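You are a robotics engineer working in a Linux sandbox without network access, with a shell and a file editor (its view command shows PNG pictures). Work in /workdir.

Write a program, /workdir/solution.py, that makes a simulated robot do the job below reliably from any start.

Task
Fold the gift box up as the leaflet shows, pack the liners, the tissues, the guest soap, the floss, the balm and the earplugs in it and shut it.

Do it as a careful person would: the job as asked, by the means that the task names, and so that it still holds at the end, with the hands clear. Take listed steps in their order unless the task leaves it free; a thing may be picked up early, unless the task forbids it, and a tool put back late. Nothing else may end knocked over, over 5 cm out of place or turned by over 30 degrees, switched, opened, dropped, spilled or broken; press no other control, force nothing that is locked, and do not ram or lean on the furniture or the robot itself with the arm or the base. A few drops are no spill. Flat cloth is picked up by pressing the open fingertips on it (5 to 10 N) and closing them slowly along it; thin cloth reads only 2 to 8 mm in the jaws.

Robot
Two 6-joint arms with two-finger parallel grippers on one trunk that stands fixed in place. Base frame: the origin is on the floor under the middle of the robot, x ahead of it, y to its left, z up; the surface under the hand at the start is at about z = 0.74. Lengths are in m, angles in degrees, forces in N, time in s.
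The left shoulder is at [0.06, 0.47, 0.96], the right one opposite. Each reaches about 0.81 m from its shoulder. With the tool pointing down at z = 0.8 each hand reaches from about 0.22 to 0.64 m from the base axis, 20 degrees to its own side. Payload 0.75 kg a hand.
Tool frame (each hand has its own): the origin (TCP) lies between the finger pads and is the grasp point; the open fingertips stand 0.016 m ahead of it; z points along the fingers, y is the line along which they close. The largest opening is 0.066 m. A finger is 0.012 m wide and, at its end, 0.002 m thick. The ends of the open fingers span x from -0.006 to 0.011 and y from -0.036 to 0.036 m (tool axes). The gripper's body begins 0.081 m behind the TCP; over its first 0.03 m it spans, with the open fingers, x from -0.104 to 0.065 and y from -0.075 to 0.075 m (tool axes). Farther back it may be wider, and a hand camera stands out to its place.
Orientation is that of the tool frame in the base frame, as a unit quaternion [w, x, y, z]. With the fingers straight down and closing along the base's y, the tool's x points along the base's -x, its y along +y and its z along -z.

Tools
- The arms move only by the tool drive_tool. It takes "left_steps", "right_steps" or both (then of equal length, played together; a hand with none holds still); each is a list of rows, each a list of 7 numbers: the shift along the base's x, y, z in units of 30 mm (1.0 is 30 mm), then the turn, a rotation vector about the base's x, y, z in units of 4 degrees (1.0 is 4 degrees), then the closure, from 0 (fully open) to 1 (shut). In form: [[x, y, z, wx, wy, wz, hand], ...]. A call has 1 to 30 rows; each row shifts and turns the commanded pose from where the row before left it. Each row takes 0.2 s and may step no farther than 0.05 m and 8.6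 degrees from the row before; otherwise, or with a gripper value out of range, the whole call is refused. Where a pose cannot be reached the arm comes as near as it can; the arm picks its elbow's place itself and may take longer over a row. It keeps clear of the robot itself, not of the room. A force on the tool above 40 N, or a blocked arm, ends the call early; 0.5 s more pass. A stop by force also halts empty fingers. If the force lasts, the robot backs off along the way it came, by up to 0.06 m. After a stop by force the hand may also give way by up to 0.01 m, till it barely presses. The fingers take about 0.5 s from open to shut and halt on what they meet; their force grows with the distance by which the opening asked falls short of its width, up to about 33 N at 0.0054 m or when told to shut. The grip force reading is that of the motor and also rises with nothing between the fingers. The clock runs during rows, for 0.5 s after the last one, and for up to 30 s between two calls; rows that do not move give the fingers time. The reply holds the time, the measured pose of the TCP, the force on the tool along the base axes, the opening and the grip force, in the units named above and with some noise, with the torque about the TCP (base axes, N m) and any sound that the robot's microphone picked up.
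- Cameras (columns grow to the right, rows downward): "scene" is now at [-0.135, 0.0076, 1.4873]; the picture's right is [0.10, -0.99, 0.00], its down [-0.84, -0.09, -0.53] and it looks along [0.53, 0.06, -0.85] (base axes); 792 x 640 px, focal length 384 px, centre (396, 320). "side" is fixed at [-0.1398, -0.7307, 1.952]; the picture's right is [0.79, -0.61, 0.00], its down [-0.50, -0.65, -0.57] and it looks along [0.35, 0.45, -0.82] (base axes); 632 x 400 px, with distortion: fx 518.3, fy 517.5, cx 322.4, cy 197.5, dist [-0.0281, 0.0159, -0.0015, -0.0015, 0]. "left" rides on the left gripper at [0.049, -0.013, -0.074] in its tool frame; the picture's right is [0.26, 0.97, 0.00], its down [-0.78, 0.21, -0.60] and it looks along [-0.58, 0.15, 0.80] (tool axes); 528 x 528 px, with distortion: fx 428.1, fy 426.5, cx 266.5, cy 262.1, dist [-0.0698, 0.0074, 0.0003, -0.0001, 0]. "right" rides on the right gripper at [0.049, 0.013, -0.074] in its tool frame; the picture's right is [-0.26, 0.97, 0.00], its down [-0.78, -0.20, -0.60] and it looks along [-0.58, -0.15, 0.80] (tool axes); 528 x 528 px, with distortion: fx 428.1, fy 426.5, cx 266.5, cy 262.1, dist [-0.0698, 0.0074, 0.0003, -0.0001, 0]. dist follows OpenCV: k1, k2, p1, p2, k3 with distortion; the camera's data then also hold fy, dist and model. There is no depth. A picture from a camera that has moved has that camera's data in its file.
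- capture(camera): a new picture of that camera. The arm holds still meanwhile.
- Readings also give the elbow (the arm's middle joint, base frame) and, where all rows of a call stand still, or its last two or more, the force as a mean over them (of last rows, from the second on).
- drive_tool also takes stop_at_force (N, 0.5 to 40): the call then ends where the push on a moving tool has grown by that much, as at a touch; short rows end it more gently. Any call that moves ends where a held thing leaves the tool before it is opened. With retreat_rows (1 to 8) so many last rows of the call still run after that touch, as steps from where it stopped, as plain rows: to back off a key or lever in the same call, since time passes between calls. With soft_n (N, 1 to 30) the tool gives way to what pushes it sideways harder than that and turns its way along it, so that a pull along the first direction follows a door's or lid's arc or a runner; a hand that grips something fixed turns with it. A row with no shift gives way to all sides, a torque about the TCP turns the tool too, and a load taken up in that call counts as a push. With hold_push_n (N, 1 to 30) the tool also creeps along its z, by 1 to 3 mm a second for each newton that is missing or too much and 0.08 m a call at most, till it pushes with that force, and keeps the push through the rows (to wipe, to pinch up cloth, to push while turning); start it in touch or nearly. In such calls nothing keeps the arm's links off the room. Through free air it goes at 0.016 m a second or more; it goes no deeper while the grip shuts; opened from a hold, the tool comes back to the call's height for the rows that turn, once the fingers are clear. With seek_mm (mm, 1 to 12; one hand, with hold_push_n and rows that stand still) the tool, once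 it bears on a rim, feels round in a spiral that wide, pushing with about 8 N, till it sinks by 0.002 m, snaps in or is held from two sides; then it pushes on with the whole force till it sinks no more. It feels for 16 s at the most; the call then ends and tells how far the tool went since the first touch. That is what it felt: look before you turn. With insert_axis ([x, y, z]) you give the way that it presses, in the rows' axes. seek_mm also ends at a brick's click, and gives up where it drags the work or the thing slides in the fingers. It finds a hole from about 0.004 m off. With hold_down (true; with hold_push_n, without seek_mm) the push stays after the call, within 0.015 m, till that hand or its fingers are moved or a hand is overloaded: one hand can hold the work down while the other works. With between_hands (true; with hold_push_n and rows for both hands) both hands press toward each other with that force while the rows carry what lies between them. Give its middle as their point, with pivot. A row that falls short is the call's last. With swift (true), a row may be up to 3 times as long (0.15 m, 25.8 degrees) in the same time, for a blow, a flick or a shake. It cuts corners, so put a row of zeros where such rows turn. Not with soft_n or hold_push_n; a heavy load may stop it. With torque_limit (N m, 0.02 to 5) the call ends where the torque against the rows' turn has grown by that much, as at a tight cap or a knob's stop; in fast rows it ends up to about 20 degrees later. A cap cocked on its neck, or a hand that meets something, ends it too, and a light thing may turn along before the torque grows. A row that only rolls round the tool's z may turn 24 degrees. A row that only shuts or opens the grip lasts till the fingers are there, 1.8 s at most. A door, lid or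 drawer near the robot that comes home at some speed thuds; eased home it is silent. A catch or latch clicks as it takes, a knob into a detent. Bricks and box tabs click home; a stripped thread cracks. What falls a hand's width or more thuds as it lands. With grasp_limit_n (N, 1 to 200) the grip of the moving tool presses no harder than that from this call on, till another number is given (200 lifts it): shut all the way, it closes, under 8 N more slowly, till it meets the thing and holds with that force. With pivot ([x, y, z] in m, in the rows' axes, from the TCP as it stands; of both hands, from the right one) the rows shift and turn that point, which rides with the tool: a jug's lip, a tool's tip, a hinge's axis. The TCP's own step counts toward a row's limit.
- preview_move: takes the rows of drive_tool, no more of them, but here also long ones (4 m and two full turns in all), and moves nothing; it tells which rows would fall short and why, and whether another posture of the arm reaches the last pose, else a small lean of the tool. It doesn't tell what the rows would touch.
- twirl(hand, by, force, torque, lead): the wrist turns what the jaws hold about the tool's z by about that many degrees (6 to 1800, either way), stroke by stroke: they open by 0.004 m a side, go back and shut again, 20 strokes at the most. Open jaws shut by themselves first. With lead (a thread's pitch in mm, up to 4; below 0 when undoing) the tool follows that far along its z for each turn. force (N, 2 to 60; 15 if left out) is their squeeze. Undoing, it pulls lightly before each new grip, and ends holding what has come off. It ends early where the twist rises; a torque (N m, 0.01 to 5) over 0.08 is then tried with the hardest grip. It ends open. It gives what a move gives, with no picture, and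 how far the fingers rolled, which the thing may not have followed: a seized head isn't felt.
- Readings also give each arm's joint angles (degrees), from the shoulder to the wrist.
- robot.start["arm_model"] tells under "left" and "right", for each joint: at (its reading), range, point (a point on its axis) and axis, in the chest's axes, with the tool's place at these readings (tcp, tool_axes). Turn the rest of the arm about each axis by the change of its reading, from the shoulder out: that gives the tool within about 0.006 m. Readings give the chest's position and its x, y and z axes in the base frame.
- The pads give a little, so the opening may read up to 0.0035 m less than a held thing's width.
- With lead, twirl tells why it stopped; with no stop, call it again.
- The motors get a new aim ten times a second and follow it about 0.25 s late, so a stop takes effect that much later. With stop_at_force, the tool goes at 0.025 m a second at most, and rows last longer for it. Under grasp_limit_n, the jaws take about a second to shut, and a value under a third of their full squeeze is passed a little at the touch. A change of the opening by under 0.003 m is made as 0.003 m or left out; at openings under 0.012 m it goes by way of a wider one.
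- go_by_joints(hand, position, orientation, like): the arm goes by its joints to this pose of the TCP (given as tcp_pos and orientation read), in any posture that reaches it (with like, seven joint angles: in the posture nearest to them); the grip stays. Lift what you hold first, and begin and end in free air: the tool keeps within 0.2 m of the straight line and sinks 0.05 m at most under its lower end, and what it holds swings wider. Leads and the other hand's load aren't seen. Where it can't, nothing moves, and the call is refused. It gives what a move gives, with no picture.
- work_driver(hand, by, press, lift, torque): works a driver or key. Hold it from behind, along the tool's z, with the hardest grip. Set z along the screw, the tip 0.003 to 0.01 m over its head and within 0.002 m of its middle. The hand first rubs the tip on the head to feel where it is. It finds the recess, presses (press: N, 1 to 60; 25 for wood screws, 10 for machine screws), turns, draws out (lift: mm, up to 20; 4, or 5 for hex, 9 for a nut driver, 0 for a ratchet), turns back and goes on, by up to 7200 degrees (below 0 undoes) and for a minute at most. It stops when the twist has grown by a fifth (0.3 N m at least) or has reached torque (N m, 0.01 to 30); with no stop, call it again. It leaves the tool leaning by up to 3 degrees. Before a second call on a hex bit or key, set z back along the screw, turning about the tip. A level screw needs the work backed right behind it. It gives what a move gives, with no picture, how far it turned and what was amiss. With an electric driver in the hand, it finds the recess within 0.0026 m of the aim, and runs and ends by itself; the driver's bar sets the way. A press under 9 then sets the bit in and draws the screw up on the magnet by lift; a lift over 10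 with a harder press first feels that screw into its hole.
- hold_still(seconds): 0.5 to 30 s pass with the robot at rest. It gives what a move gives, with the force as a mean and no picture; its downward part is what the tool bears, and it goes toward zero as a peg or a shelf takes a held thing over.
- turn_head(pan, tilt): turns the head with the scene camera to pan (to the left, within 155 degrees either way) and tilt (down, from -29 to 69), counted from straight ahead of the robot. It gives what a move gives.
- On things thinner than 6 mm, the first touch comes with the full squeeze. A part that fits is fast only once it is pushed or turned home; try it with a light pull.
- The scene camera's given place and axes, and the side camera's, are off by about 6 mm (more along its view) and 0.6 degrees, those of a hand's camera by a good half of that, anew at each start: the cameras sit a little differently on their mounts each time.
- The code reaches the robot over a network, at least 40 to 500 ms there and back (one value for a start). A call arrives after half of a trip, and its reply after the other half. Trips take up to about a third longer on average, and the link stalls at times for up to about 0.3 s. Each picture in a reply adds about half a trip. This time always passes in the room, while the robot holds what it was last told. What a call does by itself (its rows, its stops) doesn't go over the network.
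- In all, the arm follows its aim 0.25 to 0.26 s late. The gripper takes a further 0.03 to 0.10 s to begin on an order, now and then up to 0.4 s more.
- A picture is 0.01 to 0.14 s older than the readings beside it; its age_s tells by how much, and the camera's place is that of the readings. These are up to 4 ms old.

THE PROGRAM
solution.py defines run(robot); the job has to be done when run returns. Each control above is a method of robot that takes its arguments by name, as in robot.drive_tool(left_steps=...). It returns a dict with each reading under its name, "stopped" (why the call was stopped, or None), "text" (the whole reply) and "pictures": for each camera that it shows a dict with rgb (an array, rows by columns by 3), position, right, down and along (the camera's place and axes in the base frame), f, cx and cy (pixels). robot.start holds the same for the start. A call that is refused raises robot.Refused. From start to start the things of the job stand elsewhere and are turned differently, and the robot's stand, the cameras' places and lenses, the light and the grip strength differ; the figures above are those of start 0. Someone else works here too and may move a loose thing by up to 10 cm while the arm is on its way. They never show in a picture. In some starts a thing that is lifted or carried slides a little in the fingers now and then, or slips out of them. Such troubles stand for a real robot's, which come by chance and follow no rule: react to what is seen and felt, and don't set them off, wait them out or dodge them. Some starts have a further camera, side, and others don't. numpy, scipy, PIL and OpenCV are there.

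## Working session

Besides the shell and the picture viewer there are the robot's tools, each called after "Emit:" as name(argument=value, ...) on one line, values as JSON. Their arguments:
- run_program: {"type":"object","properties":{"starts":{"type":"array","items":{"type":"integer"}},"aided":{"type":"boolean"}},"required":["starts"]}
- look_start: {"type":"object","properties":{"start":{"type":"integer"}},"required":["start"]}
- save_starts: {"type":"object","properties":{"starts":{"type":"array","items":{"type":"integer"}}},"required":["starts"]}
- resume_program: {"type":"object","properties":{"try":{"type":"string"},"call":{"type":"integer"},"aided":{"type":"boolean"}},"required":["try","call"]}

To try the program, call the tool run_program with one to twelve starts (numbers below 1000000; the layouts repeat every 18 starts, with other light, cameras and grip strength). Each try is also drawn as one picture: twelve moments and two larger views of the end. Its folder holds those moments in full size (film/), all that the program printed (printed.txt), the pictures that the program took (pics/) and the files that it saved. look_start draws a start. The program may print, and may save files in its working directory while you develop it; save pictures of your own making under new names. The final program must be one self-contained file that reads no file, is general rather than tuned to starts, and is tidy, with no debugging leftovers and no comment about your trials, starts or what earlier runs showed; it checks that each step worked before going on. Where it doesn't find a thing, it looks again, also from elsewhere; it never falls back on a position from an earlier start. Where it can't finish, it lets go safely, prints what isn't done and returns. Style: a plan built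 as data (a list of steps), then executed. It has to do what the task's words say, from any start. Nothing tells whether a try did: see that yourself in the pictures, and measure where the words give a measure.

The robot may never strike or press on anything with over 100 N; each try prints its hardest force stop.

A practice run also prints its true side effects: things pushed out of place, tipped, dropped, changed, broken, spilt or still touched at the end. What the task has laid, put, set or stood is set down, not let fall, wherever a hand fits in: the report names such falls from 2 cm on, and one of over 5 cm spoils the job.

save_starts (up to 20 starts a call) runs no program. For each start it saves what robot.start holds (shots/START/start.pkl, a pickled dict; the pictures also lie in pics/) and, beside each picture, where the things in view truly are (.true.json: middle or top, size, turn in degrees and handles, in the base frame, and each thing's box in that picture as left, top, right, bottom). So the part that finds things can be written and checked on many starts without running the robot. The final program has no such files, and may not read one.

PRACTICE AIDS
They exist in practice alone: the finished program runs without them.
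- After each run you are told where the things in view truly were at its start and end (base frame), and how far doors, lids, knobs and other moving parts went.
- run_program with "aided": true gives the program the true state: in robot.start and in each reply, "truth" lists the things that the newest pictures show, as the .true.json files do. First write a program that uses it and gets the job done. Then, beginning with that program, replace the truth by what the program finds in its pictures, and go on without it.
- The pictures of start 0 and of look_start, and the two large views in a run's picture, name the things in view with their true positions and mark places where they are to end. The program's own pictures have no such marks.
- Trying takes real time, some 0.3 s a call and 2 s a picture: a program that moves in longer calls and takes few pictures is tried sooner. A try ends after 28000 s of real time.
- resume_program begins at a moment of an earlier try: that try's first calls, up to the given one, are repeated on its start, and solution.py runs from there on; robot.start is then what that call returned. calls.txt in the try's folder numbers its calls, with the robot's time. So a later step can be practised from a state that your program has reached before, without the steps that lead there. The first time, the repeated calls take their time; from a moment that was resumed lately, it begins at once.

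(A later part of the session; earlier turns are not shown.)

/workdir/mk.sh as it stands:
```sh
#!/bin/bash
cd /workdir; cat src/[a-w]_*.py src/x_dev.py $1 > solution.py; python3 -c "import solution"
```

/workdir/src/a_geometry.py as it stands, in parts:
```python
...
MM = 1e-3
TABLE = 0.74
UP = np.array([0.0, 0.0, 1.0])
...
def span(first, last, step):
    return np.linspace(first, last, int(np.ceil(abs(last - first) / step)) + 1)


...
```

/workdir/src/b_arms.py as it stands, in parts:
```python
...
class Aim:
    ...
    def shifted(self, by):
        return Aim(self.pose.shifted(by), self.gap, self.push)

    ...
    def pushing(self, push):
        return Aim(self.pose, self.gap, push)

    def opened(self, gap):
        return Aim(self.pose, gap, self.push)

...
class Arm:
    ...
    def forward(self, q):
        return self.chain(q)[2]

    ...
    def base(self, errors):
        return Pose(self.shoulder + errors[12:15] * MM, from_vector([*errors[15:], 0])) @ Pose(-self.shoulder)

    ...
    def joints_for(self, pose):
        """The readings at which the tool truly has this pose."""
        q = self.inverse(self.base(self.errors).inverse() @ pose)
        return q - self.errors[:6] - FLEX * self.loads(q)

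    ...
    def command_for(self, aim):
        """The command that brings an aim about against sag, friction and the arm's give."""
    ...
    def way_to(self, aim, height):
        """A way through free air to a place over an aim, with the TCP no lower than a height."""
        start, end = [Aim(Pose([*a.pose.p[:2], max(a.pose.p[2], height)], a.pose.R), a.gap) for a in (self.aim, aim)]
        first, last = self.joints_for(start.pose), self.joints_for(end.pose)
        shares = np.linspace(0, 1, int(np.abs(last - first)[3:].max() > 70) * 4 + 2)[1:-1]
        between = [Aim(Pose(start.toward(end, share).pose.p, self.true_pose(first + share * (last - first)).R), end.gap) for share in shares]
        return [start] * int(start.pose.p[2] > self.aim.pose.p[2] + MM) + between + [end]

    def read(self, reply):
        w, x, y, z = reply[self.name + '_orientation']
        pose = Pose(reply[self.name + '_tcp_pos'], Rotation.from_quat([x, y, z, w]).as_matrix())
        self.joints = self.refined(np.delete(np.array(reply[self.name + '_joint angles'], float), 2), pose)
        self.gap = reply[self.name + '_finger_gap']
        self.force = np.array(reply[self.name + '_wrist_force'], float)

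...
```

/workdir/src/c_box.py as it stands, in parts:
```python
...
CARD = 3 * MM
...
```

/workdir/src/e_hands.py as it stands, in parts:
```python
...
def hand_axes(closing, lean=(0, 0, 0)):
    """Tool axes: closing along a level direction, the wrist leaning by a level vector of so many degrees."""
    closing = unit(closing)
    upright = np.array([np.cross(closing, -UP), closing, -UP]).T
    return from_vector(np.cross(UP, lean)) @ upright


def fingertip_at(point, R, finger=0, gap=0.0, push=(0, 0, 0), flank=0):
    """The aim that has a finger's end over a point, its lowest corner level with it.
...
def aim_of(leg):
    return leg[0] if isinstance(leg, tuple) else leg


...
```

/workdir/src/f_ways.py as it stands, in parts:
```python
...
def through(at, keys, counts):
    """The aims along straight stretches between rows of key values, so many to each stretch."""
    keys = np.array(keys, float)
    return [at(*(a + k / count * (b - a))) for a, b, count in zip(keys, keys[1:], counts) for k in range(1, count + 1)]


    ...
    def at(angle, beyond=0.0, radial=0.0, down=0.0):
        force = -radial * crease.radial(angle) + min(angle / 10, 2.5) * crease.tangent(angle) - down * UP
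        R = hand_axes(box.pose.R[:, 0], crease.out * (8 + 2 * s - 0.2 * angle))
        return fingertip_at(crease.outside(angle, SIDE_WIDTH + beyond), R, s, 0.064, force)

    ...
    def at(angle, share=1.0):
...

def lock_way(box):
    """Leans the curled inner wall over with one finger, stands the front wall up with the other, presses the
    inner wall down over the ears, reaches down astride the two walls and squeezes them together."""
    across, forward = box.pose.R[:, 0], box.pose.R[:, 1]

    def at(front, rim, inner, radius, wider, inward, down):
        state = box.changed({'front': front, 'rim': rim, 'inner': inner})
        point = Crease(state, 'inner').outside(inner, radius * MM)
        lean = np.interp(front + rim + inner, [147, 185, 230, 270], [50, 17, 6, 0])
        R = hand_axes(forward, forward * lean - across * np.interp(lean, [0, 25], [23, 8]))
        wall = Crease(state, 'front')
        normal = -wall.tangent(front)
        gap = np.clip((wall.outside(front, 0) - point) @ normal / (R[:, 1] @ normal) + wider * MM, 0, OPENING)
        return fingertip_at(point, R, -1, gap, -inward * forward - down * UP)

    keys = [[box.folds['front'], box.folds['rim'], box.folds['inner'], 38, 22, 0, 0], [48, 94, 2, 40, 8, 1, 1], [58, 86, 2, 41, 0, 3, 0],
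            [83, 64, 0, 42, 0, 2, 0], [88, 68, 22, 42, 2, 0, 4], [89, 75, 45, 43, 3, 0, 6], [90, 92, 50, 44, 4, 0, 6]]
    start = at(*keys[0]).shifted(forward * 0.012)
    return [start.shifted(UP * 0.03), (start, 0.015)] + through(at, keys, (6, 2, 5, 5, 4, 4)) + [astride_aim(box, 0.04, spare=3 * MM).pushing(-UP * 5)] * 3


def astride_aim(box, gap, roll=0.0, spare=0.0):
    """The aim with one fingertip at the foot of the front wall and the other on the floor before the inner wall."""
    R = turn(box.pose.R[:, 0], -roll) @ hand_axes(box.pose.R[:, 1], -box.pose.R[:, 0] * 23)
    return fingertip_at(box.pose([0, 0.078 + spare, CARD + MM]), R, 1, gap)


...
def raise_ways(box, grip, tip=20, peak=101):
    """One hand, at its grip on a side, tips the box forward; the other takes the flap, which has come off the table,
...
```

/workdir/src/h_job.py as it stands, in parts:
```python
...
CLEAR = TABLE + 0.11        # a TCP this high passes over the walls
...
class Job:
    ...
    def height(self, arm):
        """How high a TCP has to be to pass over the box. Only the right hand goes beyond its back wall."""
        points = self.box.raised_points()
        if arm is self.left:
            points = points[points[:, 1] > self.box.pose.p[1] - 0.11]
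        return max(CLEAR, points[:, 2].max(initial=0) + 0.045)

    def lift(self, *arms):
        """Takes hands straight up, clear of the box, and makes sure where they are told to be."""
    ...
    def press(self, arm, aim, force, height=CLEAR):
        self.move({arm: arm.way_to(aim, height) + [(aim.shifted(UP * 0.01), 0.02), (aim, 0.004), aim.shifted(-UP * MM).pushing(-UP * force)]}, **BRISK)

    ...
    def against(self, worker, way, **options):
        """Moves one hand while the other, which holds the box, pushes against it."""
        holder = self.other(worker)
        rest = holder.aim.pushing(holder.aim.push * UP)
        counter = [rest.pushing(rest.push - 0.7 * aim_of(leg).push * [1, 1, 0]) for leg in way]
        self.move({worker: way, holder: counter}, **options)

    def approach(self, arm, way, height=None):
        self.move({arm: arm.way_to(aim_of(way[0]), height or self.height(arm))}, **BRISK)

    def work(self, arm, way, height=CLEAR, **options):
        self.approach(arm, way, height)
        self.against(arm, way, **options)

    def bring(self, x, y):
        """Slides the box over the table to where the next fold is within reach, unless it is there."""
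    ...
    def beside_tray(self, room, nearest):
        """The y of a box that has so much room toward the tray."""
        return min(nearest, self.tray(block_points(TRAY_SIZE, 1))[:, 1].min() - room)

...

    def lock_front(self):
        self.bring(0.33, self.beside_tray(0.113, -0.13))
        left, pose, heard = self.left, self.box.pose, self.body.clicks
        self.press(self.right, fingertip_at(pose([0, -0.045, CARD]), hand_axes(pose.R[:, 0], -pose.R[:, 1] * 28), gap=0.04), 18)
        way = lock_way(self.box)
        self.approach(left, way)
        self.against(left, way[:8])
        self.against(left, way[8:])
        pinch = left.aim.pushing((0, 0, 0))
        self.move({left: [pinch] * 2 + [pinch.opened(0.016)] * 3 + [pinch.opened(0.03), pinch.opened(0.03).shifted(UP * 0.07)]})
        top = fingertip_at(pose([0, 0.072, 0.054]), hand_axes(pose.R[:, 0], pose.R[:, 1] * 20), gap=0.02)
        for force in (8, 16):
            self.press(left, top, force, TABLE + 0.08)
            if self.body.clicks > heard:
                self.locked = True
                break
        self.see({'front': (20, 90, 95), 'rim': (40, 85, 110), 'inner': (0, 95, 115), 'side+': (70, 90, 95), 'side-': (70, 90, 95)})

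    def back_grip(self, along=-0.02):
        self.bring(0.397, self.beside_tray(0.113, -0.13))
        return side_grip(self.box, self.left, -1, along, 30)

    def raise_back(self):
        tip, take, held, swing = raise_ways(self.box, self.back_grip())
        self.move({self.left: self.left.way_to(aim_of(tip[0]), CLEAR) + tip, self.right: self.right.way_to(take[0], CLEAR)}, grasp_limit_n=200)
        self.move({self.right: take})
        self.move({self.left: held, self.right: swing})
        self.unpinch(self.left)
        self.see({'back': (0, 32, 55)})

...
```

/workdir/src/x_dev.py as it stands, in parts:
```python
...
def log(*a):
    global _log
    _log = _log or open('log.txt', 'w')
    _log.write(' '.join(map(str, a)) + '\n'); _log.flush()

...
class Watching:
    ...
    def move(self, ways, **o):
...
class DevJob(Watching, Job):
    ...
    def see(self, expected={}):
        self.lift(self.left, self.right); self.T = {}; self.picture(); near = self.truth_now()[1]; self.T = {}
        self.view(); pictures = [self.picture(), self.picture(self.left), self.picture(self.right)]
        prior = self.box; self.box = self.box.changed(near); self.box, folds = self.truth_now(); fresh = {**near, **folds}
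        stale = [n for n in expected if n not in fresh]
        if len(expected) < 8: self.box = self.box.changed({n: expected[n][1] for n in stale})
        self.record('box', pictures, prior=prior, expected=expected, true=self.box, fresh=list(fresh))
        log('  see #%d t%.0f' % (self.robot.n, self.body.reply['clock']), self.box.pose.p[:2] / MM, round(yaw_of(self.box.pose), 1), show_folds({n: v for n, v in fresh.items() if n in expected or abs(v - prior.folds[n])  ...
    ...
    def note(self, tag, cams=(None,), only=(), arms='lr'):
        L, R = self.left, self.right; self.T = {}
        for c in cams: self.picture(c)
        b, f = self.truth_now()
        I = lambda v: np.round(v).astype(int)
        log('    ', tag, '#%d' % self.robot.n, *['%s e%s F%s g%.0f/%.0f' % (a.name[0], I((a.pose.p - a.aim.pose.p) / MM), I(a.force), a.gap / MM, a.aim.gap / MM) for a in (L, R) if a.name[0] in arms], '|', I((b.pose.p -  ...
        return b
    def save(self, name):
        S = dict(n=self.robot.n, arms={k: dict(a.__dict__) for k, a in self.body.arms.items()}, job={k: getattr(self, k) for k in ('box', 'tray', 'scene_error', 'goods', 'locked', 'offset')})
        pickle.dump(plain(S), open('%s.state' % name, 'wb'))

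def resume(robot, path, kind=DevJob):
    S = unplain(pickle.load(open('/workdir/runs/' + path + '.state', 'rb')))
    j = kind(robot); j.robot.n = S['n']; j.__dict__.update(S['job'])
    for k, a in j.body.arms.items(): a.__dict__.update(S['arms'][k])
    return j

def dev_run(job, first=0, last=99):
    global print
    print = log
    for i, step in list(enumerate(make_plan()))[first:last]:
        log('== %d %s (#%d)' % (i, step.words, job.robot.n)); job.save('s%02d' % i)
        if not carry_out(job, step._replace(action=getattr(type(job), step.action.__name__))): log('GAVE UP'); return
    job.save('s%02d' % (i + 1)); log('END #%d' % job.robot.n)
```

```bash
cd /workdir; cat > l1 <<'E'
#!/bin/bash
d=$(ls -d /workdir/runs/* | sort | tail -1); basename $d; grep -v '^$' $d/log.txt | tr -s ' ' | cut -c1-${W:-250}
E
chmod +x l1; ./l1
```

```text
084_start12
 see #235 t626 [ 340.5 -138.2] 4.2 front 16 
 see #244 t646 [ 329.5 -130.2] 4.6 
 to15 #249 l e[0 0 3] F[-6 15 7] g61/61 | [1 2] 0 rim 62 inner 1 front 85 
 to20 #251 l e[ 1 2 -1] F[-5 12 4] g55/55 | [1 2] 0 rim 86 inner 5 front 88 
 to22 #253 l e[1 1 1] F[-4 14 7] g53/53 | [1 2] 0 rim 90 inner 11 front 90 
 to24 #255 l e[ 2 -1 10] F[-6 19 15] g49/49 | [1 2] 0 inner 15 rim 89 front 90 
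 to26 #257 l e[ 2 -3 15] F[-8 21 18] g48/46 | [1 2] 0 inner 23 rim 85 front 90 
 to28 #259 l e[ 2 -4 17] F[-9 20 19] g44/40 | [1 2] 0 inner 40 rim 81 front 90 
 to31 #261 l e[-1 -1 1] F[ 1 -5 7] g41/40 | [1 2] 0 inner 40 front 88 rim 97 
 F#262 l[ 10 -32 -11]
 squeeze #263 l e[-2 -6 1] F[ 10 -32 -11] g40/0 | [-1 6] 0 inner 44 front 88 rim 94 
 ease #265 l e[1 3 4] F[-1 3 10] g47/45 | [1 4] 0 inner 32 front 89 rim 91 
 pulse #267 l e[2 0 2] F[ 7 -24 -5] g43/0 | [2 4] 0 inner 45 front 86 rim 85 
 ease #269 l e[3 3 4] F[-8 26 9] g49/48 | [2 4] 0 front 88 inner 21 rim 62 
 pulse #271 l e[4 1 4] F[ 4 -13 -5] g45/0 | [3 3] 0 front 82 inner 27 rim 62 
 ease #273 l e[4 3 4] F[-8 25 6] g51/50 | [3 3] 0 front 86 inner 23 rim 62 
 pulse #275 l e[5 3 4] F[ 7 -16 -7] g45/0 | [3 2] -1 front 82 inner 28 rim 62 
 ease #277 l e[4 4 3] F[-7 23 6] g51/50 | [3 2] 0 front 84 inner 23 rim 62 
 pulse #279 l e[5 4 3] F[ 5 -9 -3] g45/0 | [4 2] 0 front 80 inner 30 rim 62 
```

```bash
cd /workdir; python3 - <<'E'
p='src/f_ways.py'; s=open(p).read()
a=s.index("    keys = [[box.folds['front'], box.folds['rim'], box.folds['inner'], 38"); b=s.index("def astride_aim")
s=s[:a]+'''    keys = [[box.folds['front'], box.folds['rim'], box.folds['inner'], 38, 22, 0, 0], [48, 94, 2, 40, 8, 1, 1], [58, 86, 2, 41, 0, 3, 0],
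            [83, 64, 0, 41, 0, 2, 0], [88, 84, 8, 40, 3, 0, 4], [89, 90, 30, 40, 6, 0, 6]]
    start = at(*keys[0]).shifted(forward * 0.012)
    down = [at(90, 95, inner, 42, 4, 0, 8).opened(0.026) for inner in span(28, 62, 5)]
    return [start.shifted(UP * 0.03), (start, 0.015)] + through(at, keys, (6, 2, 5, 5, 5)), down + [astride_aim(box, 0.029).pushing(-UP * 8).opened(0.026)] * 3


'''+s[b:]
open(p,'w').write(s)
E
cat > exp.py <<'E'
def run(robot):
    j = resume(robot, '082_start12/s11')
    j.bring(0.33, j.beside_tray(0.113, -0.13))
    left, right, pose = j.left, j.right, j.box.pose
    N = lambda tag: j.note(tag, (None,), ('front', 'rim', 'inner', 'side+', 'side-', 'front ear+', 'front ear-'), 'l')
    j.press(j.right, fingertip_at(pose([0, -0.045, CARD]), hand_axes(pose.R[:, 0], -pose.R[:, 1] * 28), gap=0.04), 18)
    way, down = lock_way(j.box)
    j.approach(left, way)
    j.against(left, way[:15]); N('up')
    j.against(left, way[15:20], grasp_limit_n=8); N('flat')
    j.against(left, way[20:]); N('over')
    j.lift(right)
    j.move({left: down[:4]}); N('down1')
    j.move({left: down[4:]}); N('down2')
    j.save('a')
    for k in range(4):
        g = left.gap; base = astride_aim(j.box, g); miss = (left.pose.p - base.pose.p) * [1, 1, 0] * (k > 0)
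        j.move({left: [astride_aim(j.box, gap, roll).opened(0) for gap, roll in zip(np.linspace(g, max(g - 0.012, 0.009), 5), np.linspace(0, 8 if g > 0.02 else 4, 5))]}, grasp_limit_n=200); N('squeeze')
        g = left.gap
        if g < 0.0095: break
        j.move({left: [left.aim.opened(g + 0.003)] * 2 + [astride_aim(j.box, g + 0.003)] * 2}); N('  ease')
    j.save('b')
E
./mk.sh exp.py
```

```text
(no output)
```

Emit:
resume_program(try="082_start12", call=226, aided=true)

```text
start 12: the program ran to its end; ended at 680 s after 40 calls; force stops 0; side effects: care box front is still touched; care box inner is still touched; picture: runs/085_start12/film.png
truly, at the start (base frame, m): gift box middle [0.392, -0.092, 0.741], turned 175.0 degrees; liners middle [0.408, 0.285, 0.757], turned -23.0 degrees; gift box inside top [0.392, -0.093, 0.743], turned 175.0 degrees; tissues middle [0.45, 0.183, 0.757], turned -19.0 degrees; guest soap middle [0.377, 0.213, 0.754], turned -27.0 degrees; floss middle [0.552, 0.224, 0.752], turned -118.0 degrees; balm middle [0.48, 0.255, 0.753], turned -103.0 degrees; earplugs middle [0.521, 0.153, 0.756], turned -21.0 degrees; gift box front wall middle [0.401, 0.01, 0.741], turned to -0.0 degrees (shut 90.0, open 0.0); gift box right side middle [0.266, -0.08, 0.741], turned to 0.0 degrees (shut 90.0, open 0.0); gift box wall top middle [0.404, 0.038, 0.741], turned to -0.0 degrees (shut 90.0, open 0.0); gift box right front ear middle [0.276, 0.022, 0.741], turned to -0.0 degrees (shut 90.0, open 0.0); gift box inner wall middle [0.407, 0.066, 0.741], turned to -0.0 degrees (shut 90.0, open 0.0); gift box back wall middle [0.383, -0.193, 0.741], turned to -0.0 degrees (shut 90.0, open 0.0); gift box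 right back ear middle [0.257, -0.181, 0.741], turned to 0.0 degrees (shut 90.0, open 0.0); gift box left side middle [0.518, -0.103, 0.741], turned to 0.0 degrees (shut 90.0, open 0.0)
truly, at the end (base frame, m): gift box middle [0.344, -0.147, 0.741], turned -175.0 degrees; liners middle [0.408, 0.285, 0.757], turned -23.0 degrees; gift box inside top [0.344, -0.148, 0.743], turned -175.0 degrees; tissues middle [0.45, 0.183, 0.757], turned -19.0 degrees; guest soap middle [0.377, 0.213, 0.754], turned -27.0 degrees; floss middle [0.552, 0.224, 0.752], turned -118.0 degrees; balm middle [0.48, 0.255, 0.753], turned -103.0 degrees; earplugs middle [0.521, 0.153, 0.756], turned -21.0 degrees; gift box wall top middle [0.338, -0.073, 0.791], turned to 96.9 degrees (shut 90.0, open 0.0); gift box inner wall middle [0.339, -0.087, 0.769], turned to 57.9 degrees (shut 90.0, open 0.0); gift box front wall middle [0.338, -0.07, 0.767], turned to 88.7 degrees (shut 90.0, open 0.0); gift box right front ear middle [0.266, -0.079, 0.767], turned to 89.6 degrees (shut 90.0, open 0.0); gift box left front ear middle [0.41, -0.068, 0.767], turned to 89.7 degrees (shut 90.0, open 0.0); gift box left back ear middle [0.423, -0.215, 0.766], turned to 87.5 degrees (shut 90.0, open 0.0); gift box right back ear middle [0.277, -0.226, 0.766], turned to 89.8 degrees (shut 90.0, open 0.0); gift box right side middle [0.243, -0.155, 0.767], turned to 90.0 degrees (shut 90.0, open 0.0)
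truly, parts that move: gift box front wall turns from 90 (shut) to 0 (open) degrees: -0 at the start, -0 to 90.8 on the way, 88.7 at the end; gift box right side turns from 90 (shut) to 0 (open) degrees: 0 at the start, 0 to 91.6 on the way, 90 at the end; gift box wall top turns from 90 (shut) to 0 (open) degrees: -0 at the start, -0 to 98.3 on the way, 96.9 at the end; gift box right front ear turns from 90 (shut) to 0 (open) degrees: -0 at the start, -0 to 105 on the way, 89.6 at the end; gift box inner wall turns from 90 (shut) to 0 (open) degrees: -0 at the start, -0 to 64.4 on the way, 57.9 at the end; gift box back wall turns from 90 (shut) to 0 (open) degrees: -0 at the start, -1.3 to 0.2 on the way, -1.3 at the end; gift box right back ear turns from 90 (shut) to 0 (open) degrees: 0 at the start, 0 to 90.4 on the way, 89.8 at the end; gift box left side turns from 90 (shut) to 0 (open) degrees: 0 at the start, 0 to 84 on the way, 83.5 at the end
```

```bash
cd /workdir; ./l1
```

```text
085_start12
 see #235 t626 [ 340.3 -137.4] 5.3 front 16 
 up #240 l e[ 0 -1 3] F[-6 13 7] g61/60 | [1 2] 0 rim 61 inner 1 front 85 fe+ 91 fe- 95 
 flat #242 l e[ 2 1 -1] F[-5 14 4] g55/54 | [1 2] 0 rim 88 inner 5 front 89 fe+ 96 fe- 104 
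 over #244 l e[ 2 -4 10] F[-6 16 13] g49/50 | [1 2] 0 inner 16 rim 88 front 91 fe- 105 fe+ 97 
 down1 #247 l e[ 3 -6 17] F[-6 14 16] g47/26 | [2 1] 0 inner 30 rim 84 front 91 fe- 101 fe+ 97 side- 92 
 #248 drive_tool: stopped in row 2 (left hand): the held thing left the tool; the commanded pose is now the measured one
 down2 #250 l e[ 0 -2 8] F[-6 20 6] g27/26 | [ 1 -3] 0 inner 58 front 90 rim 98 fe- 91 fe+ 90 side- 91 
 squeeze #252 l e[ 4 -6 17] F[ 7 -19 -7] g23/0 | [ 3 -2] -1 inner 64 front 89 rim 96 fe- 90 fe+ 90 
 ease #254 l e[ 3 -7 18] F[-6 20 4] g24/26 | [ 3 -9] 0 inner 57 rim 97 front 89 fe- 90 fe+ 90 side- 91 
 squeeze #256 l e[ 4 -6 18] F[ 6 -18 -5] g19/0 | [ 4 -3] -1 rim 95 inner 64 front 89 fe- 90 fe+ 90 
 ease #258 l e[ 3 -6 21] F[-7 22 4] g22/22 | [ 4 -8] -1 rim 97 inner 58 front 89 fe- 90 fe+ 90 side- 90 
 squeeze #260 l e[ 4 -9 21] F[ 5 -18 -3] g18/0 | [ 4 -6] -1 rim 96 inner 63 front 89 fe- 90 fe+ 90 
 ease #262 l e[ 5 -7 23] F[-7 20 7] g22/21 | [ 5 -8] -1 rim 97 inner 56 front 89 fe- 90 fe+ 90 side- 90 
 squeeze #264 l e[ 5 -9 23] F[ 6 -18 -3] g18/0 | [ 4 -7] -1 rim 96 inner 63 front 89 fe- 90 fe+ 90 
 ease #266 l e[ 4 -8 24] F[-7 20 8] g21/21 | [ 4 -10] -1 rim 97 inner 58 front 89 fe- 90 fe+ 90 side- 90 
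```

```bash
cd /workdir; python3 - <<'E'
p='src/f_ways.py'; s=open(p).read()
a=s.index("    keys = [[box.folds['front'], box.folds['rim'], box.folds['inner'], 38"); b=s.index("def astride_aim")
s=s[:a]+'''    keys = [[box.folds['front'], box.folds['rim'], box.folds['inner'], 38, 22, 0, 0], [48, 94, 2, 40, 8, 1, 1], [58, 86, 2, 41, 0, 3, 0],
            [83, 64, 0, 41, 0, 2, 0], [88, 84, 8, 40, 3, 0, 4], [89, 88, 20, 40, 5, 0, 12]]
    start = at(*keys[0]).shifted(forward * 0.012)
    way = through(at, keys, (6, 2, 4, 4, 3))
    down = [at(90, 95, inner, 42, 4, 0, np.interp(inner, [35, 62], [15, 7])).opened(0.026) for inner in span(22, 62, 5)]
    return [start.shifted(UP * 0.03), (start, 0.015)] + way[:6], way[6:], down + [astride_aim(box, 0.029).pushing(-UP * 6).opened(0.026)] * 3


'''+s[b:]
open(p,'w').write(s)
E
cat > exp.py <<'E'
def run(robot):
    j = resume(robot, '082_start12/s11')
    j.bring(0.33, j.beside_tray(0.113, -0.13))
    left, right, pose = j.left, j.right, j.box.pose
    N = lambda tag: j.note(tag, (None,), ('front', 'rim', 'inner', 'side+', 'side-', 'front ear+', 'front ear-'), 'l')
    j.press(j.right, fingertip_at(pose([0, -0.045, CARD]), hand_axes(pose.R[:, 0], -pose.R[:, 1] * 28), gap=0.04), 15)
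    lean, up, down = lock_way(j.box)
    j.approach(left, lean)
    j.against(left, lean)
    log('sag', (left.command_for(down[-1].pushing((0,0,0))).p - left.forward(left.joints_for(down[-1].pose)).p) / MM)
    rest = right.aim.pushing(right.aim.push * UP)
    j.move({left: up + down, right: [rest] * len(up) + [rest.pushing(-UP * f) for f in (11, 7, 3)]}, grasp_limit_n=8); N('down')
    j.save('a')
    for k in range(5):
        g = left.gap
        j.move({left: [astride_aim(j.box, gap, roll).opened(0).pushing(-UP * 2) for gap, roll in zip(np.linspace(g, max(g - 0.012, 0.009), 5), np.linspace(0, 8 if g > 0.02 else 4, 5))]}, grasp_limit_n=200); N('squeeze')
        g = left.gap
        if g < 0.0095: break
        j.move({left: [left.aim.opened(g + 0.003)] * 2 + [astride_aim(j.box, g + 0.003).pushing(-UP * 2)] * 2}); N('  ease')
    j.save('b')
E
./mk.sh exp.py
```

```text
(no output)
```

Emit:
resume_program(try="082_start12", call=226, aided=true)

```text
start 12: the program ran to its end; ended at 670 s after 29 calls; force stops 0; side effects: care box is still touched; care box front is still touched; care box inner is still touched; picture: runs/086_start12/film.png
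truly, at the start (base frame, m): gift box middle [0.392, -0.092, 0.741], turned 175.0 degrees; liners middle [0.408, 0.285, 0.757], turned -23.0 degrees; gift box inside top [0.392, -0.093, 0.743], turned 175.0 degrees; tissues middle [0.45, 0.183, 0.757], turned -19.0 degrees; guest soap middle [0.377, 0.213, 0.754], turned -27.0 degrees; floss middle [0.552, 0.224, 0.752], turned -118.0 degrees; balm middle [0.48, 0.255, 0.753], turned -103.0 degrees; earplugs middle [0.521, 0.153, 0.756], turned -21.0 degrees; gift box front wall middle [0.401, 0.01, 0.741], turned to -0.0 degrees (shut 90.0, open 0.0); gift box right side middle [0.266, -0.08, 0.741], turned to 0.0 degrees (shut 90.0, open 0.0); gift box wall top middle [0.404, 0.038, 0.741], turned to -0.0 degrees (shut 90.0, open 0.0); gift box right front ear middle [0.276, 0.022, 0.741], turned to -0.0 degrees (shut 90.0, open 0.0); gift box inner wall middle [0.407, 0.066, 0.741], turned to -0.0 degrees (shut 90.0, open 0.0); gift box back wall middle [0.383, -0.193, 0.741], turned to -0.0 degrees (shut 90.0, open 0.0); gift box right back ear middle [0.257, -0.181, 0.741], turned to 0.0 degrees (shut 90.0, open 0.0); gift box left side middle [0.518, -0.103, 0.741], turned to 0.0 degrees (shut 90.0, open 0.0)
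truly, at the end (base frame, m): gift box middle [0.344, -0.136, 0.741], turned -175.0 degrees; liners middle [0.408, 0.285, 0.757], turned -23.0 degrees; gift box inside top [0.344, -0.138, 0.743], turned -175.0 degrees; tissues middle [0.45, 0.183, 0.757], turned -19.0 degrees; guest soap middle [0.377, 0.213, 0.754], turned -27.0 degrees; floss middle [0.552, 0.224, 0.752], turned -118.0 degrees; balm middle [0.48, 0.255, 0.753], turned -103.0 degrees; earplugs middle [0.521, 0.153, 0.756], turned -21.0 degrees; gift box front wall middle [0.337, -0.06, 0.767], turned to 89.8 degrees (shut 90.0, open 0.0); gift box inner wall middle [0.338, -0.066, 0.769], turned to 107.1 degrees (shut 90.0, open 0.0); gift box wall top middle [0.337, -0.063, 0.793], turned to 73.1 degrees (shut 90.0, open 0.0); gift box back wall middle [0.353, -0.237, 0.742], turned to 0.1 degrees (shut 90.0, open 0.0); gift box right front ear middle [0.265, -0.069, 0.767], turned to 89.6 degrees (shut 90.0, open 0.0); gift box left back ear middle [0.424, -0.204, 0.767], turned to 87.1 degrees (shut 90.0, open 0.0); gift box left front ear middle [0.41, -0.056, 0.767], turned to 89.6 degrees (shut 90.0, open 0.0); gift box right back ear middle [0.276, -0.215, 0.767], turned to 90.3 degrees (shut 90.0, open 0.0)
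truly, parts that move: gift box front wall turns from 90 (shut) to 0 (open) degrees: -0 at the start, -0 to 89.9 on the way, 89.8 at the end; gift box right side turns from 90 (shut) to 0 (open) degrees: 0 at the start, 0 to 79.9 on the way, 79.9 at the end; gift box wall top turns from 90 (shut) to 0 (open) degrees: -0 at the start, -0 to 97.7 on the way, 73.1 at the end; gift box right front ear turns from 90 (shut) to 0 (open) degrees: -0 at the start, -0 to 90.4 on the way, 89.6 at the end; gift box inner wall turns from 90 (shut) to 0 (open) degrees: -0 at the start, -0 to 109.8 on the way, 107.1 at the end; gift box back wall turns from 90 (shut) to 0 (open) degrees: -0 at the start, -0.1 to 0.1 on the way, 0.1 at the end; gift box right back ear turns from 90 (shut) to 0 (open) degrees: 0 at the start, 0 to 90.4 on the way, 90.3 at the end; gift box left side turns from 90 (shut) to 0 (open) degrees: 0 at the start, 0 to 84 on the way, 83.4 at the end
```

```bash
cd /workdir; ./l1
```

```text
086_start12
 see #235 t626 [ 339.7 -138.4] 5.1 front 16 
sag [ 1.1 -4.2 8.7]
 down #241 l e[0 0 1] F[-8 21 8] g35/26 | [2 3] 0 inner 50 front 90 rim 98 fe- 90 fe+ 91 
 squeeze #243 l e[0 1 0] F[ 5 -18 -4] g25/0 | [3 3] 0 inner 66 front 89 rim 94 fe- 90 fe+ 90 
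 ease #245 l e[1 2 2] F[-8 26 9] g29/28 | [4 3] 0 inner 58 front 89 rim 97 fe- 90 fe+ 90 
 squeeze #247 l e[2 1 1] F[ 7 -19 -6] g18/0 | [4 2] 0 front 89 inner 90 rim 78 fe- 90 fe+ 90 
 ease #249 l e[2 2 1] F[-6 24 6] g21/21 | [4 2] 0 inner 90 front 89 rim 78 fe- 90 fe+ 90 
 squeeze #251 l e[2 1 1] F[ 8 -19 -5] g10/0 | [4 3] 0 front 90 inner 110 rim 70 fe- 90 fe+ 90 
 ease #253 l e[3 2 1] F[-7 22 7] g14/13 | [4 3] 0 front 90 inner 109 rim 70 fe- 90 fe+ 90 
 squeeze #255 l e[3 1 1] F[ 9 -20 -5] g9/0 | [5 2] 0 front 90 inner 107 rim 73 fe- 90 fe+ 90 
```

```bash
cd /workdir; cat > exp.py <<'E'
def run(robot):
    j = resume(robot, '086_start12/b')
    left, right, pose = j.left, j.right, j.box.pose
    N = lambda tag: j.note(tag, (None,), ('front', 'rim', 'inner'), 'l')
    j.move({left: [astride_aim(j.box, 0.009).opened(0.016)] * 4}); N('release')
    j.move({left: [left.aim.opened(0.03), left.aim.opened(0.03).shifted(UP * 0.07)]}); b = N('off')
    if not j.body.clicks:
        top = fingertip_at(b.pose([0, 0.0695, 0.054]), hand_axes(pose.R[:, 0], -pose.R[:, 0] * 20))
        j.press(left, top, 8, TABLE + 0.08); N('press')
    j.locked = j.body.clicks > 0
    j.see({'front': (20, 90, 95), 'rim': (40, 85, 110), 'inner': (0, 95, 115), 'side+': (70, 90, 95), 'side-': (70, 90, 95)})
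    if j.locked: dev_run(j, 12)
E
./mk.sh exp.py; tail -1 runs/086_start12/calls.txt
```

```text
255 670.2 s capture
```

Emit:
resume_program(try="086_start12", call=255, aided=true)

```text
start 12: the program crashed; ended at 1213 s after 212 calls; force stops 0; side effects: none; picture: runs/087_start12/film.png
truly, at the start (base frame, m): gift box middle [0.392, -0.092, 0.741], turned 175.0 degrees; liners middle [0.408, 0.285, 0.757], turned -23.0 degrees; gift box inside top [0.392, -0.093, 0.743], turned 175.0 degrees; tissues middle [0.45, 0.183, 0.757], turned -19.0 degrees; guest soap middle [0.377, 0.213, 0.754], turned -27.0 degrees; floss middle [0.552, 0.224, 0.752], turned -118.0 degrees; balm middle [0.48, 0.255, 0.753], turned -103.0 degrees; earplugs middle [0.521, 0.153, 0.756], turned -21.0 degrees; gift box front wall middle [0.401, 0.01, 0.741], turned to -0.0 degrees (shut 90.0, open 0.0); gift box right side middle [0.266, -0.08, 0.741], turned to 0.0 degrees (shut 90.0, open 0.0); gift box wall top middle [0.404, 0.038, 0.741], turned to -0.0 degrees (shut 90.0, open 0.0); gift box right front ear middle [0.276, 0.022, 0.741], turned to -0.0 degrees (shut 90.0, open 0.0); gift box inner wall middle [0.407, 0.066, 0.741], turned to -0.0 degrees (shut 90.0, open 0.0); gift box back wall middle [0.383, -0.193, 0.741], turned to -0.0 degrees (shut 90.0, open 0.0); gift box right back ear middle [0.257, -0.181, 0.741], turned to 0.0 degrees (shut 90.0, open 0.0); gift box left side middle [0.518, -0.103, 0.741], turned to 0.0 degrees (shut 90.0, open 0.0)
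truly, at the end (base frame, m): gift box middle [0.303, 0.043, 0.741], turned -167.0 degrees; liners middle [0.362, 0.033, 0.756], turned 103.0 degrees; gift box inside top [0.303, 0.042, 0.743], turned -167.0 degrees; tissues middle [0.308, 0.017, 0.756], turned 103.0 degrees; guest soap middle [0.255, 0.006, 0.753], turned 104.0 degrees; floss middle [0.296, 0.069, 0.751], turned 13.0 degrees; balm middle [0.241, 0.059, 0.752], turned -157.0 degrees; earplugs middle [0.345, 0.086, 0.755], turned -77.0 degrees; gift box wall top middle [0.286, 0.115, 0.792], turned to 81.8 degrees (shut 90.0, open 0.0); gift box right side middle [0.203, 0.02, 0.767], turned to 88.8 degrees (shut 90.0, open 0.0); gift box right lid wing middle [0.241, -0.129, 0.825], turned to 80.8 degrees (shut 90.0, open 0.0); gift box lid flap middle [0.347, -0.146, 0.885], turned to 77.5 degrees (shut 90.0, open 0.0); gift box right back ear middle [0.247, -0.045, 0.767], turned to 89.6 degrees (shut 90.0, open 0.0); gift box right front ear middle [0.215, 0.098, 0.767], turned to 89.6 degrees (shut 90.0, open 0.0); gift box inner wall middle [0.287, 0.111, 0.768], turned to 97.3 degrees (shut 90.0, open 0.0); gift box front wall middle [0.285, 0.118, 0.767], turned to 89.5 degrees (shut 90.0, open 0.0)
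truly, parts that move: gift box front wall turns from 90 (shut) to 0 (open) degrees: -0 at the start, -0 to 89.9 on the way, 89.5 at the end; gift box right side turns from 90 (shut) to 0 (open) degrees: 0 at the start, 0 to 91.5 on the way, 88.8 at the end; gift box wall top turns from 90 (shut) to 0 (open) degrees: -0 at the start, -0 to 97.7 on the way, 81.8 at the end; gift box right front ear turns from 90 (shut) to 0 (open) degrees: -0 at the start, -0 to 90.4 on the way, 89.6 at the end; gift box inner wall turns from 90 (shut) to 0 (open) degrees: -0 at the start, -0 to 109.8 on the way, 97.3 at the end; gift box back wall turns from 90 (shut) to 0 (open) degrees: -0 at the start, -1.3 to 57.7 on the way, 13.3 at the end; gift box right back ear turns from 90 (shut) to 0 (open) degrees: 0 at the start, 0 to 90.4 on the way, 89.6 at the end; gift box left side turns from 90 (shut) to 0 (open) degrees: 0 at the start, 0 to 89.1 on the way, 88.8 at the end
ove(ways, **o)
    ~~~~~~~~~~~~~~^^^^^^^^^^^
  File "solution.py", line 330, in move
    stages = self.play(stages, options)
  File "solution.py", line 349, in play
    raise Trouble('an arm was stopped: ' + why)
<run_path>.Trouble: an arm was stopped: right hand out of reach, approached as far as the arm can: row 17 (row 17: joint 2 at its end (1 is at the shoulder); short by 0.009 m and 4.0 degrees)

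During handling of the above exception, another exception occurred:

Traceback (most recent call last):
  File "solution.py", line 1644, in run
    if j.locked: dev_run(j, 12)
                 ~~~~~~~^^^^^^^
  File "solution.py", line 1631, in dev_run
    if not carry_out(job, step._replace(action=getattr(type(job), step.action.__name__))): log('GAVE UP'); return
           ~~~~~~~~~^^^^^^^^^^^^^^^^^^^^^^^^^^^^^^^^^^^^^^^^^^^^^^^^^^^^^^^^^^^^^^^^^^^^^
  File "solution.py", line 1472, in carry_out
    job.recover()
    ~~~~~~~~~~~^^
  File "solution.py", line 1432, in recover
    self.see({name: (-20, angle, 125) for name, angle in self.box.folds.items() if name != 'floor'})
    ~~~~~~~~^^^^^^^^^^^^^^^^^^^^^^^^^^^^^^^^^^^^^^^^^^^^^^^^^^^^^^^^^^^^^^^^^^^^^^^^^^^^^^^^^^^^^^^^
  File "solution.py", line 1586, in see
    self.lift(self.left, self.right); self.T = {}; self.picture(); near = self.truth_now()[1]; self.T = {}
    ~~~~~~~~~^^^^^^^^^^^^^^^^^^^^^^^
  File "solution.py", line 1195, in lift
    self.body.send_to(arm, arm.forward(arm.joints).shifted(UP * 0.015))
    ~~~~~~~~~~~~~~~~~^^^^^^^^^^^^^^^^^^^^^^^^^^^^^^^^^^^^^^^^^^^^^^^^^^
  File "solution.py", line 309, in send_to
    self.take(self.robot.go_by_joints(hand=arm.name, position=[float(v) for v in pose.p],
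              ~~~~~~~~~~~~~~~~~~~~~~~^^^^^^^^^^^^^^^^^^^^^^^^^^^^^^^^^^^^^^^^^^^^^^^^^^^^
  File "solution.py", line 1489, in call
    r = getattr(self.robot, name)(**k); self.n += 1
Refused: it found no way there; nothing moved
```

```bash
cd /workdir; ./lg 1
```

```text
#### 087_start12
 #256 drive_tool: heard: click, click release #257 l e[ 0 -1 2] F[-7 19 4] g16/16 | [5 2] 0 inner 99 front 90 rim 80 off #259 l e[ 0 -2 3] F[-1 1 -7] g30/30 | [5 2] 0 rim 80 inner 99 front 90 | #266 t685 [ 342.6 -137.4] 4.8 rim 80 inner 99 front 90 STALE ['side+', 'side-']
== 12 (#266): | #278 t714 [ 401.7 -133.8] 0.7 | #292 t760 [ 402.7 -132.2] 1.7 back 21 lid 20 
== 13 (#292): | #308 t811 [ 403.6 -132.3] 2.7 wing+ 82 lid 14 
== 14 (#308): | #323 t856 [ 404.1 -131.9] 2.9 wing- 84 
== 15 (#323): | #336 t895 [ 405.7 -128.4] 2.9 flap 73 
== 16 (#336): | #348 t927 [ 325.8 -110.2] 0.5 back 10 | #364 t962 [ 325.8 -110.2] 0.5 packed liners [ 54.6 -23.1 3. ] yaw -1 tilt 0
== 17 (#364): | #380 t997 [ 326.8 -111.1] 0.5 packed tissues [ -2.4 -22.4 3. ] yaw -1 tilt 0
== 18 (#380): | #396 t1032 [ 326.8 -111.4] 0.5 packed guest soap [-54.4 -22.3 3. ] yaw 0 tilt 0
== 19 (#396): | #412 t1067 [ 326.8 -111.5] 0.5 packed floss [-0.6 29.1 3. ] yaw -1 tilt 0
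== 20 (#412): | #428 t1101 [ 325.5 -111.1] 0.9 packed balm [-56.1 31.8 3. ] yaw -81 tilt 0
== 21 (#428): | #444 t1134 [ 325.5 -111.1] 0.9 packed earplugs [51.9 31.5 3. ] yaw -1 tilt 0
== 22 (#444): F#450 r[ -5 -24 26] | #457 t1176 [304.4 43.2] 13.5 lid 32 flap 60 back 21 
```

```bash
cd /workdir; python3 - <<'E'
p='src/h_job.py'; s=open(p).read()
a=s.index("    def lock_front(self):"); b=s.index("    def back_grip")
s=s[:a]+'''    def lock_front(self):
        self.bring(0.33, self.beside_tray(0.113, -0.13))
        left, right, pose, heard = self.left, self.right, self.box.pose, self.body.clicks
        self.press(right, fingertip_at(pose([0, -0.045, CARD]), hand_axes(pose.R[:, 0], -pose.R[:, 1] * 28), gap=0.04), 14)
        lean, up, down = lock_ways(self.box)
        self.work(left, lean, self.height(left))
        rest = right.aim.pushing(right.aim.push * UP)
        self.move({left: up + down, right: [rest] * len(up) + [rest.pushing(-UP * force) for force in (11, 7, 3)]}, grasp_limit_n=8)
        self.squeeze_walls()
        self.move({left: [left.aim.opened(0.016)] * 4 + [left.aim.opened(0.03), left.aim.opened(0.03).shifted(UP * 0.07)]})
        if self.body.clicks == heard and self.squeezed:
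            self.press(left, fingertip_at(pose([0, 0.0695, 0.054]), hand_axes(pose.R[:, 0], -pose.R[:, 0] * 20)), 10, TABLE + 0.08)
        self.locked = self.body.clicks > heard
        self.see({'front': (20, 90, 95), 'rim': (40, 85, 110), 'inner': (0, 95, 115), 'side+': (70, 90, 95), 'side-': (70, 90, 95)})

    def squeeze_walls(self):
        """Works the inner wall's tabs over the floor to their slots. The pads cling to the card, so it goes by stages."""
        arm = self.left
        for stage in range(8):
            gap = arm.gap
            if stage:
                self.move({arm: [arm.aim.opened(gap + 0.003)] * 2 + [astride_aim(self.box, gap + 0.003)] * 2})
            rolls = np.linspace(0, 8 if gap > 0.02 else 4, 5)
            self.move({arm: [astride_aim(self.box, max(gap - 0.003 * k, 0.009), roll).opened(0) for k, roll in enumerate(rolls)]}, grasp_limit_n=200)
            self.squeezed = arm.gap < 0.012
            if self.squeezed and gap - arm.gap < 0.002:
                return

'''+s[b:]
open(p,'w').write(s)
p='src/f_ways.py'; s=open(p).read()
s=s.replace("def lock_way(box):","def lock_ways(box):").replace("""presses the
    inner wall down over the ears, reaches down astride the two walls and squeezes them together.""","""and presses the
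    inner wall down over the ears till the hand stands astride the two walls.""")
s=s.replace("def astride_aim(box, gap, roll=0.0, spare=0.0):","def astride_aim(box, gap, roll=0.0):").replace("box.pose([0, 0.078 + spare, CARD + MM]), R, 1, gap)","box.pose([0, 0.078, CARD + MM]), R, 1, gap, -UP * 2)")
open(p,'w').write(s)
E
cat > exp.py <<'E'
def run(robot):
    j = resume(robot, '086_start12/b')
    left, right, pose = j.left, j.right, j.box.pose
    j.move({left: [astride_aim(j.box, 0.009).opened(0.016)] * 4 + [left.aim.opened(0.03), left.aim.opened(0.03).shifted(UP * 0.07)]})
    j.locked = True
    j.see({'front': (20, 90, 95), 'rim': (40, 85, 110), 'inner': (0, 95, 115), 'side+': (70, 90, 95), 'side-': (70, 90, 95)})
    j.back_grip(); j.save('a')
E
./mk.sh exp.py
```

```text
(no output)
```

Emit:
resume_program(try="086_start12", call=255, aided=true)

```text
start 12: the program ran to its end; ended at 714 s after 20 calls; force stops 0; side effects: none; picture: runs/088_start12/film.png
truly, at the start (base frame, m): gift box middle [0.392, -0.092, 0.741], turned 175.0 degrees; liners middle [0.408, 0.285, 0.757], turned -23.0 degrees; gift box inside top [0.392, -0.093, 0.743], turned 175.0 degrees; tissues middle [0.45, 0.183, 0.757], turned -19.0 degrees; guest soap middle [0.377, 0.213, 0.754], turned -27.0 degrees; floss middle [0.552, 0.224, 0.752], turned -118.0 degrees; balm middle [0.48, 0.255, 0.753], turned -103.0 degrees; earplugs middle [0.521, 0.153, 0.756], turned -21.0 degrees; gift box front wall middle [0.401, 0.01, 0.741], turned to -0.0 degrees (shut 90.0, open 0.0); gift box right side middle [0.266, -0.08, 0.741], turned to 0.0 degrees (shut 90.0, open 0.0); gift box wall top middle [0.404, 0.038, 0.741], turned to -0.0 degrees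 (shut 90.0, open 0.0); gift box right front ear middle [0.276, 0.022, 0.741], turned to -0.0 degrees (shut 90.0, open 0.0); gift box inner wall middle [0.407, 0.066, 0.741], turned to -0.0 degrees (shut 90.0, open 0.0); gift box back wall middle [0.383, -0.193, 0.741], turned to -0.0 degrees (shut 90.0, open 0.0); gift box right back ear middle [0.257, -0.181, 0.741], turned to 0.0 degrees (shut 90.0, open 0.0); gift box left side middle [0.518, -0.103, 0.741], turned to 0.0 degrees (shut 90.0, open 0.0)
truly, at the end (base frame, m): gift box middle [0.401, -0.132, 0.742], turned -179.0 degrees; liners middle [0.408, 0.285, 0.757], turned -23.0 degrees; gift box inside top [0.401, -0.134, 0.743], turned -179.0 degrees; tissues middle [0.45, 0.183, 0.757], turned -19.0 degrees; guest soap middle [0.377, 0.213, 0.754], turned -27.0 degrees; floss middle [0.552, 0.224, 0.752], turned -118.0 degrees; balm middle [0.48, 0.255, 0.753], turned -103.0 degrees; earplugs middle [0.521, 0.153, 0.756], turned -21.0 degrees; gift box left back ear middle [0.476, -0.206, 0.767], turned to 87.1 degrees (shut 90.0, open 0.0); gift box wall top middle [0.4, -0.059, 0.792], turned to 80.5 degrees (shut 90.0, open 0.0); gift box right front ear middle [0.327, -0.06, 0.767], turned to 89.6 degrees (shut 90.0, open 0.0); gift box left lid wing middle [0.52, -0.332, 0.742], turned to 0.4 degrees (shut 90.0, open 0.0); gift box lid middle [0.404, -0.33, 0.741], turned to 0.1 degrees (shut 90.0, open 0.0); gift box front wall middle [0.4, -0.055, 0.767], turned to 89.5 degrees (shut 90.0, open 0.0); gift box inner wall middle [0.4, -0.062, 0.768], turned to 98.6 degrees (shut 90.0, open 0.0); gift box back wall middle [0.402, -0.234, 0.742], turned to -0.1 degrees (shut 90.0, open 0.0)
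truly, parts that move: gift box front wall turns from 90 (shut) to 0 (open) degrees: -0 at the start, -0 to 89.8 on the way, 89.5 at the end; gift box right side turns from 90 (shut) to 0 (open) degrees: 0 at the start, 0 to 88.7 on the way, 88.7 at the end; gift box wall top turns from 90 (shut) to 0 (open) degrees: -0 at the start, -0 to 80.5 on the way, 80.5 at the end; gift box right front ear turns from 90 (shut) to 0 (open) degrees: -0 at the start, -0 to 89.6 on the way, 89.6 at the end; gift box inner wall turns from 90 (shut) to 0 (open) degrees: -0 at the start, -0 to 107.1 on the way, 98.6 at the end; gift box back wall turns from 90 (shut) to 0 (open) degrees: -0 at the start, -0.1 to 0.2 on the way, -0.1 at the end; gift box right back ear turns from 90 (shut) to 0 (open) degrees: 0 at the start, 0 to 90.3 on the way, 90.2 at the end; gift box left side turns from 90 (shut) to 0 (open) degrees: 0 at the start, 0 to 88.8 on the way, 88.8 at the end
```

```bash
cd /workdir; ./l1; tail -1 runs/088_start12/calls.txt; cat > exp.py <<'E'
def run(robot):
    j = resume(robot, '088_start12/a')
    N = lambda tag: j.note(tag, (None,), ('back', 'lid', 'flap', 'back ear+', 'back ear-'))
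    tip, take, held, swing = raise_ways(j.box, j.back_grip())
    j.move({j.left: j.left.way_to(aim_of(tip[0]), CLEAR) + tip, j.right: j.right.way_to(take[0], CLEAR)}, grasp_limit_n=200); N('tipped')
    j.move({j.right: take}); N('taken')
    cuts = [0, 2, 5, 8, 10, 13, 16, 19, 22, 24, 30]
    for a, b in zip(cuts, cuts[1:]):
        j.move({j.left: held[a:b], j.right: swing[a:b]}); N('to%d' % b)
    j.move({j.right: swing[30:]}); N('off')
E
./mk.sh exp.py
```

```text
088_start12
 #256 drive_tool: heard: click, click
 see #263 t683 [ 342.8 -137.7] 4.7 rim 80 inner 99 front 90 side- 89 STALE ['side+']
 see #275 t712 [ 401.5 -133. ] 0.4 
275 713.5 s capture
```

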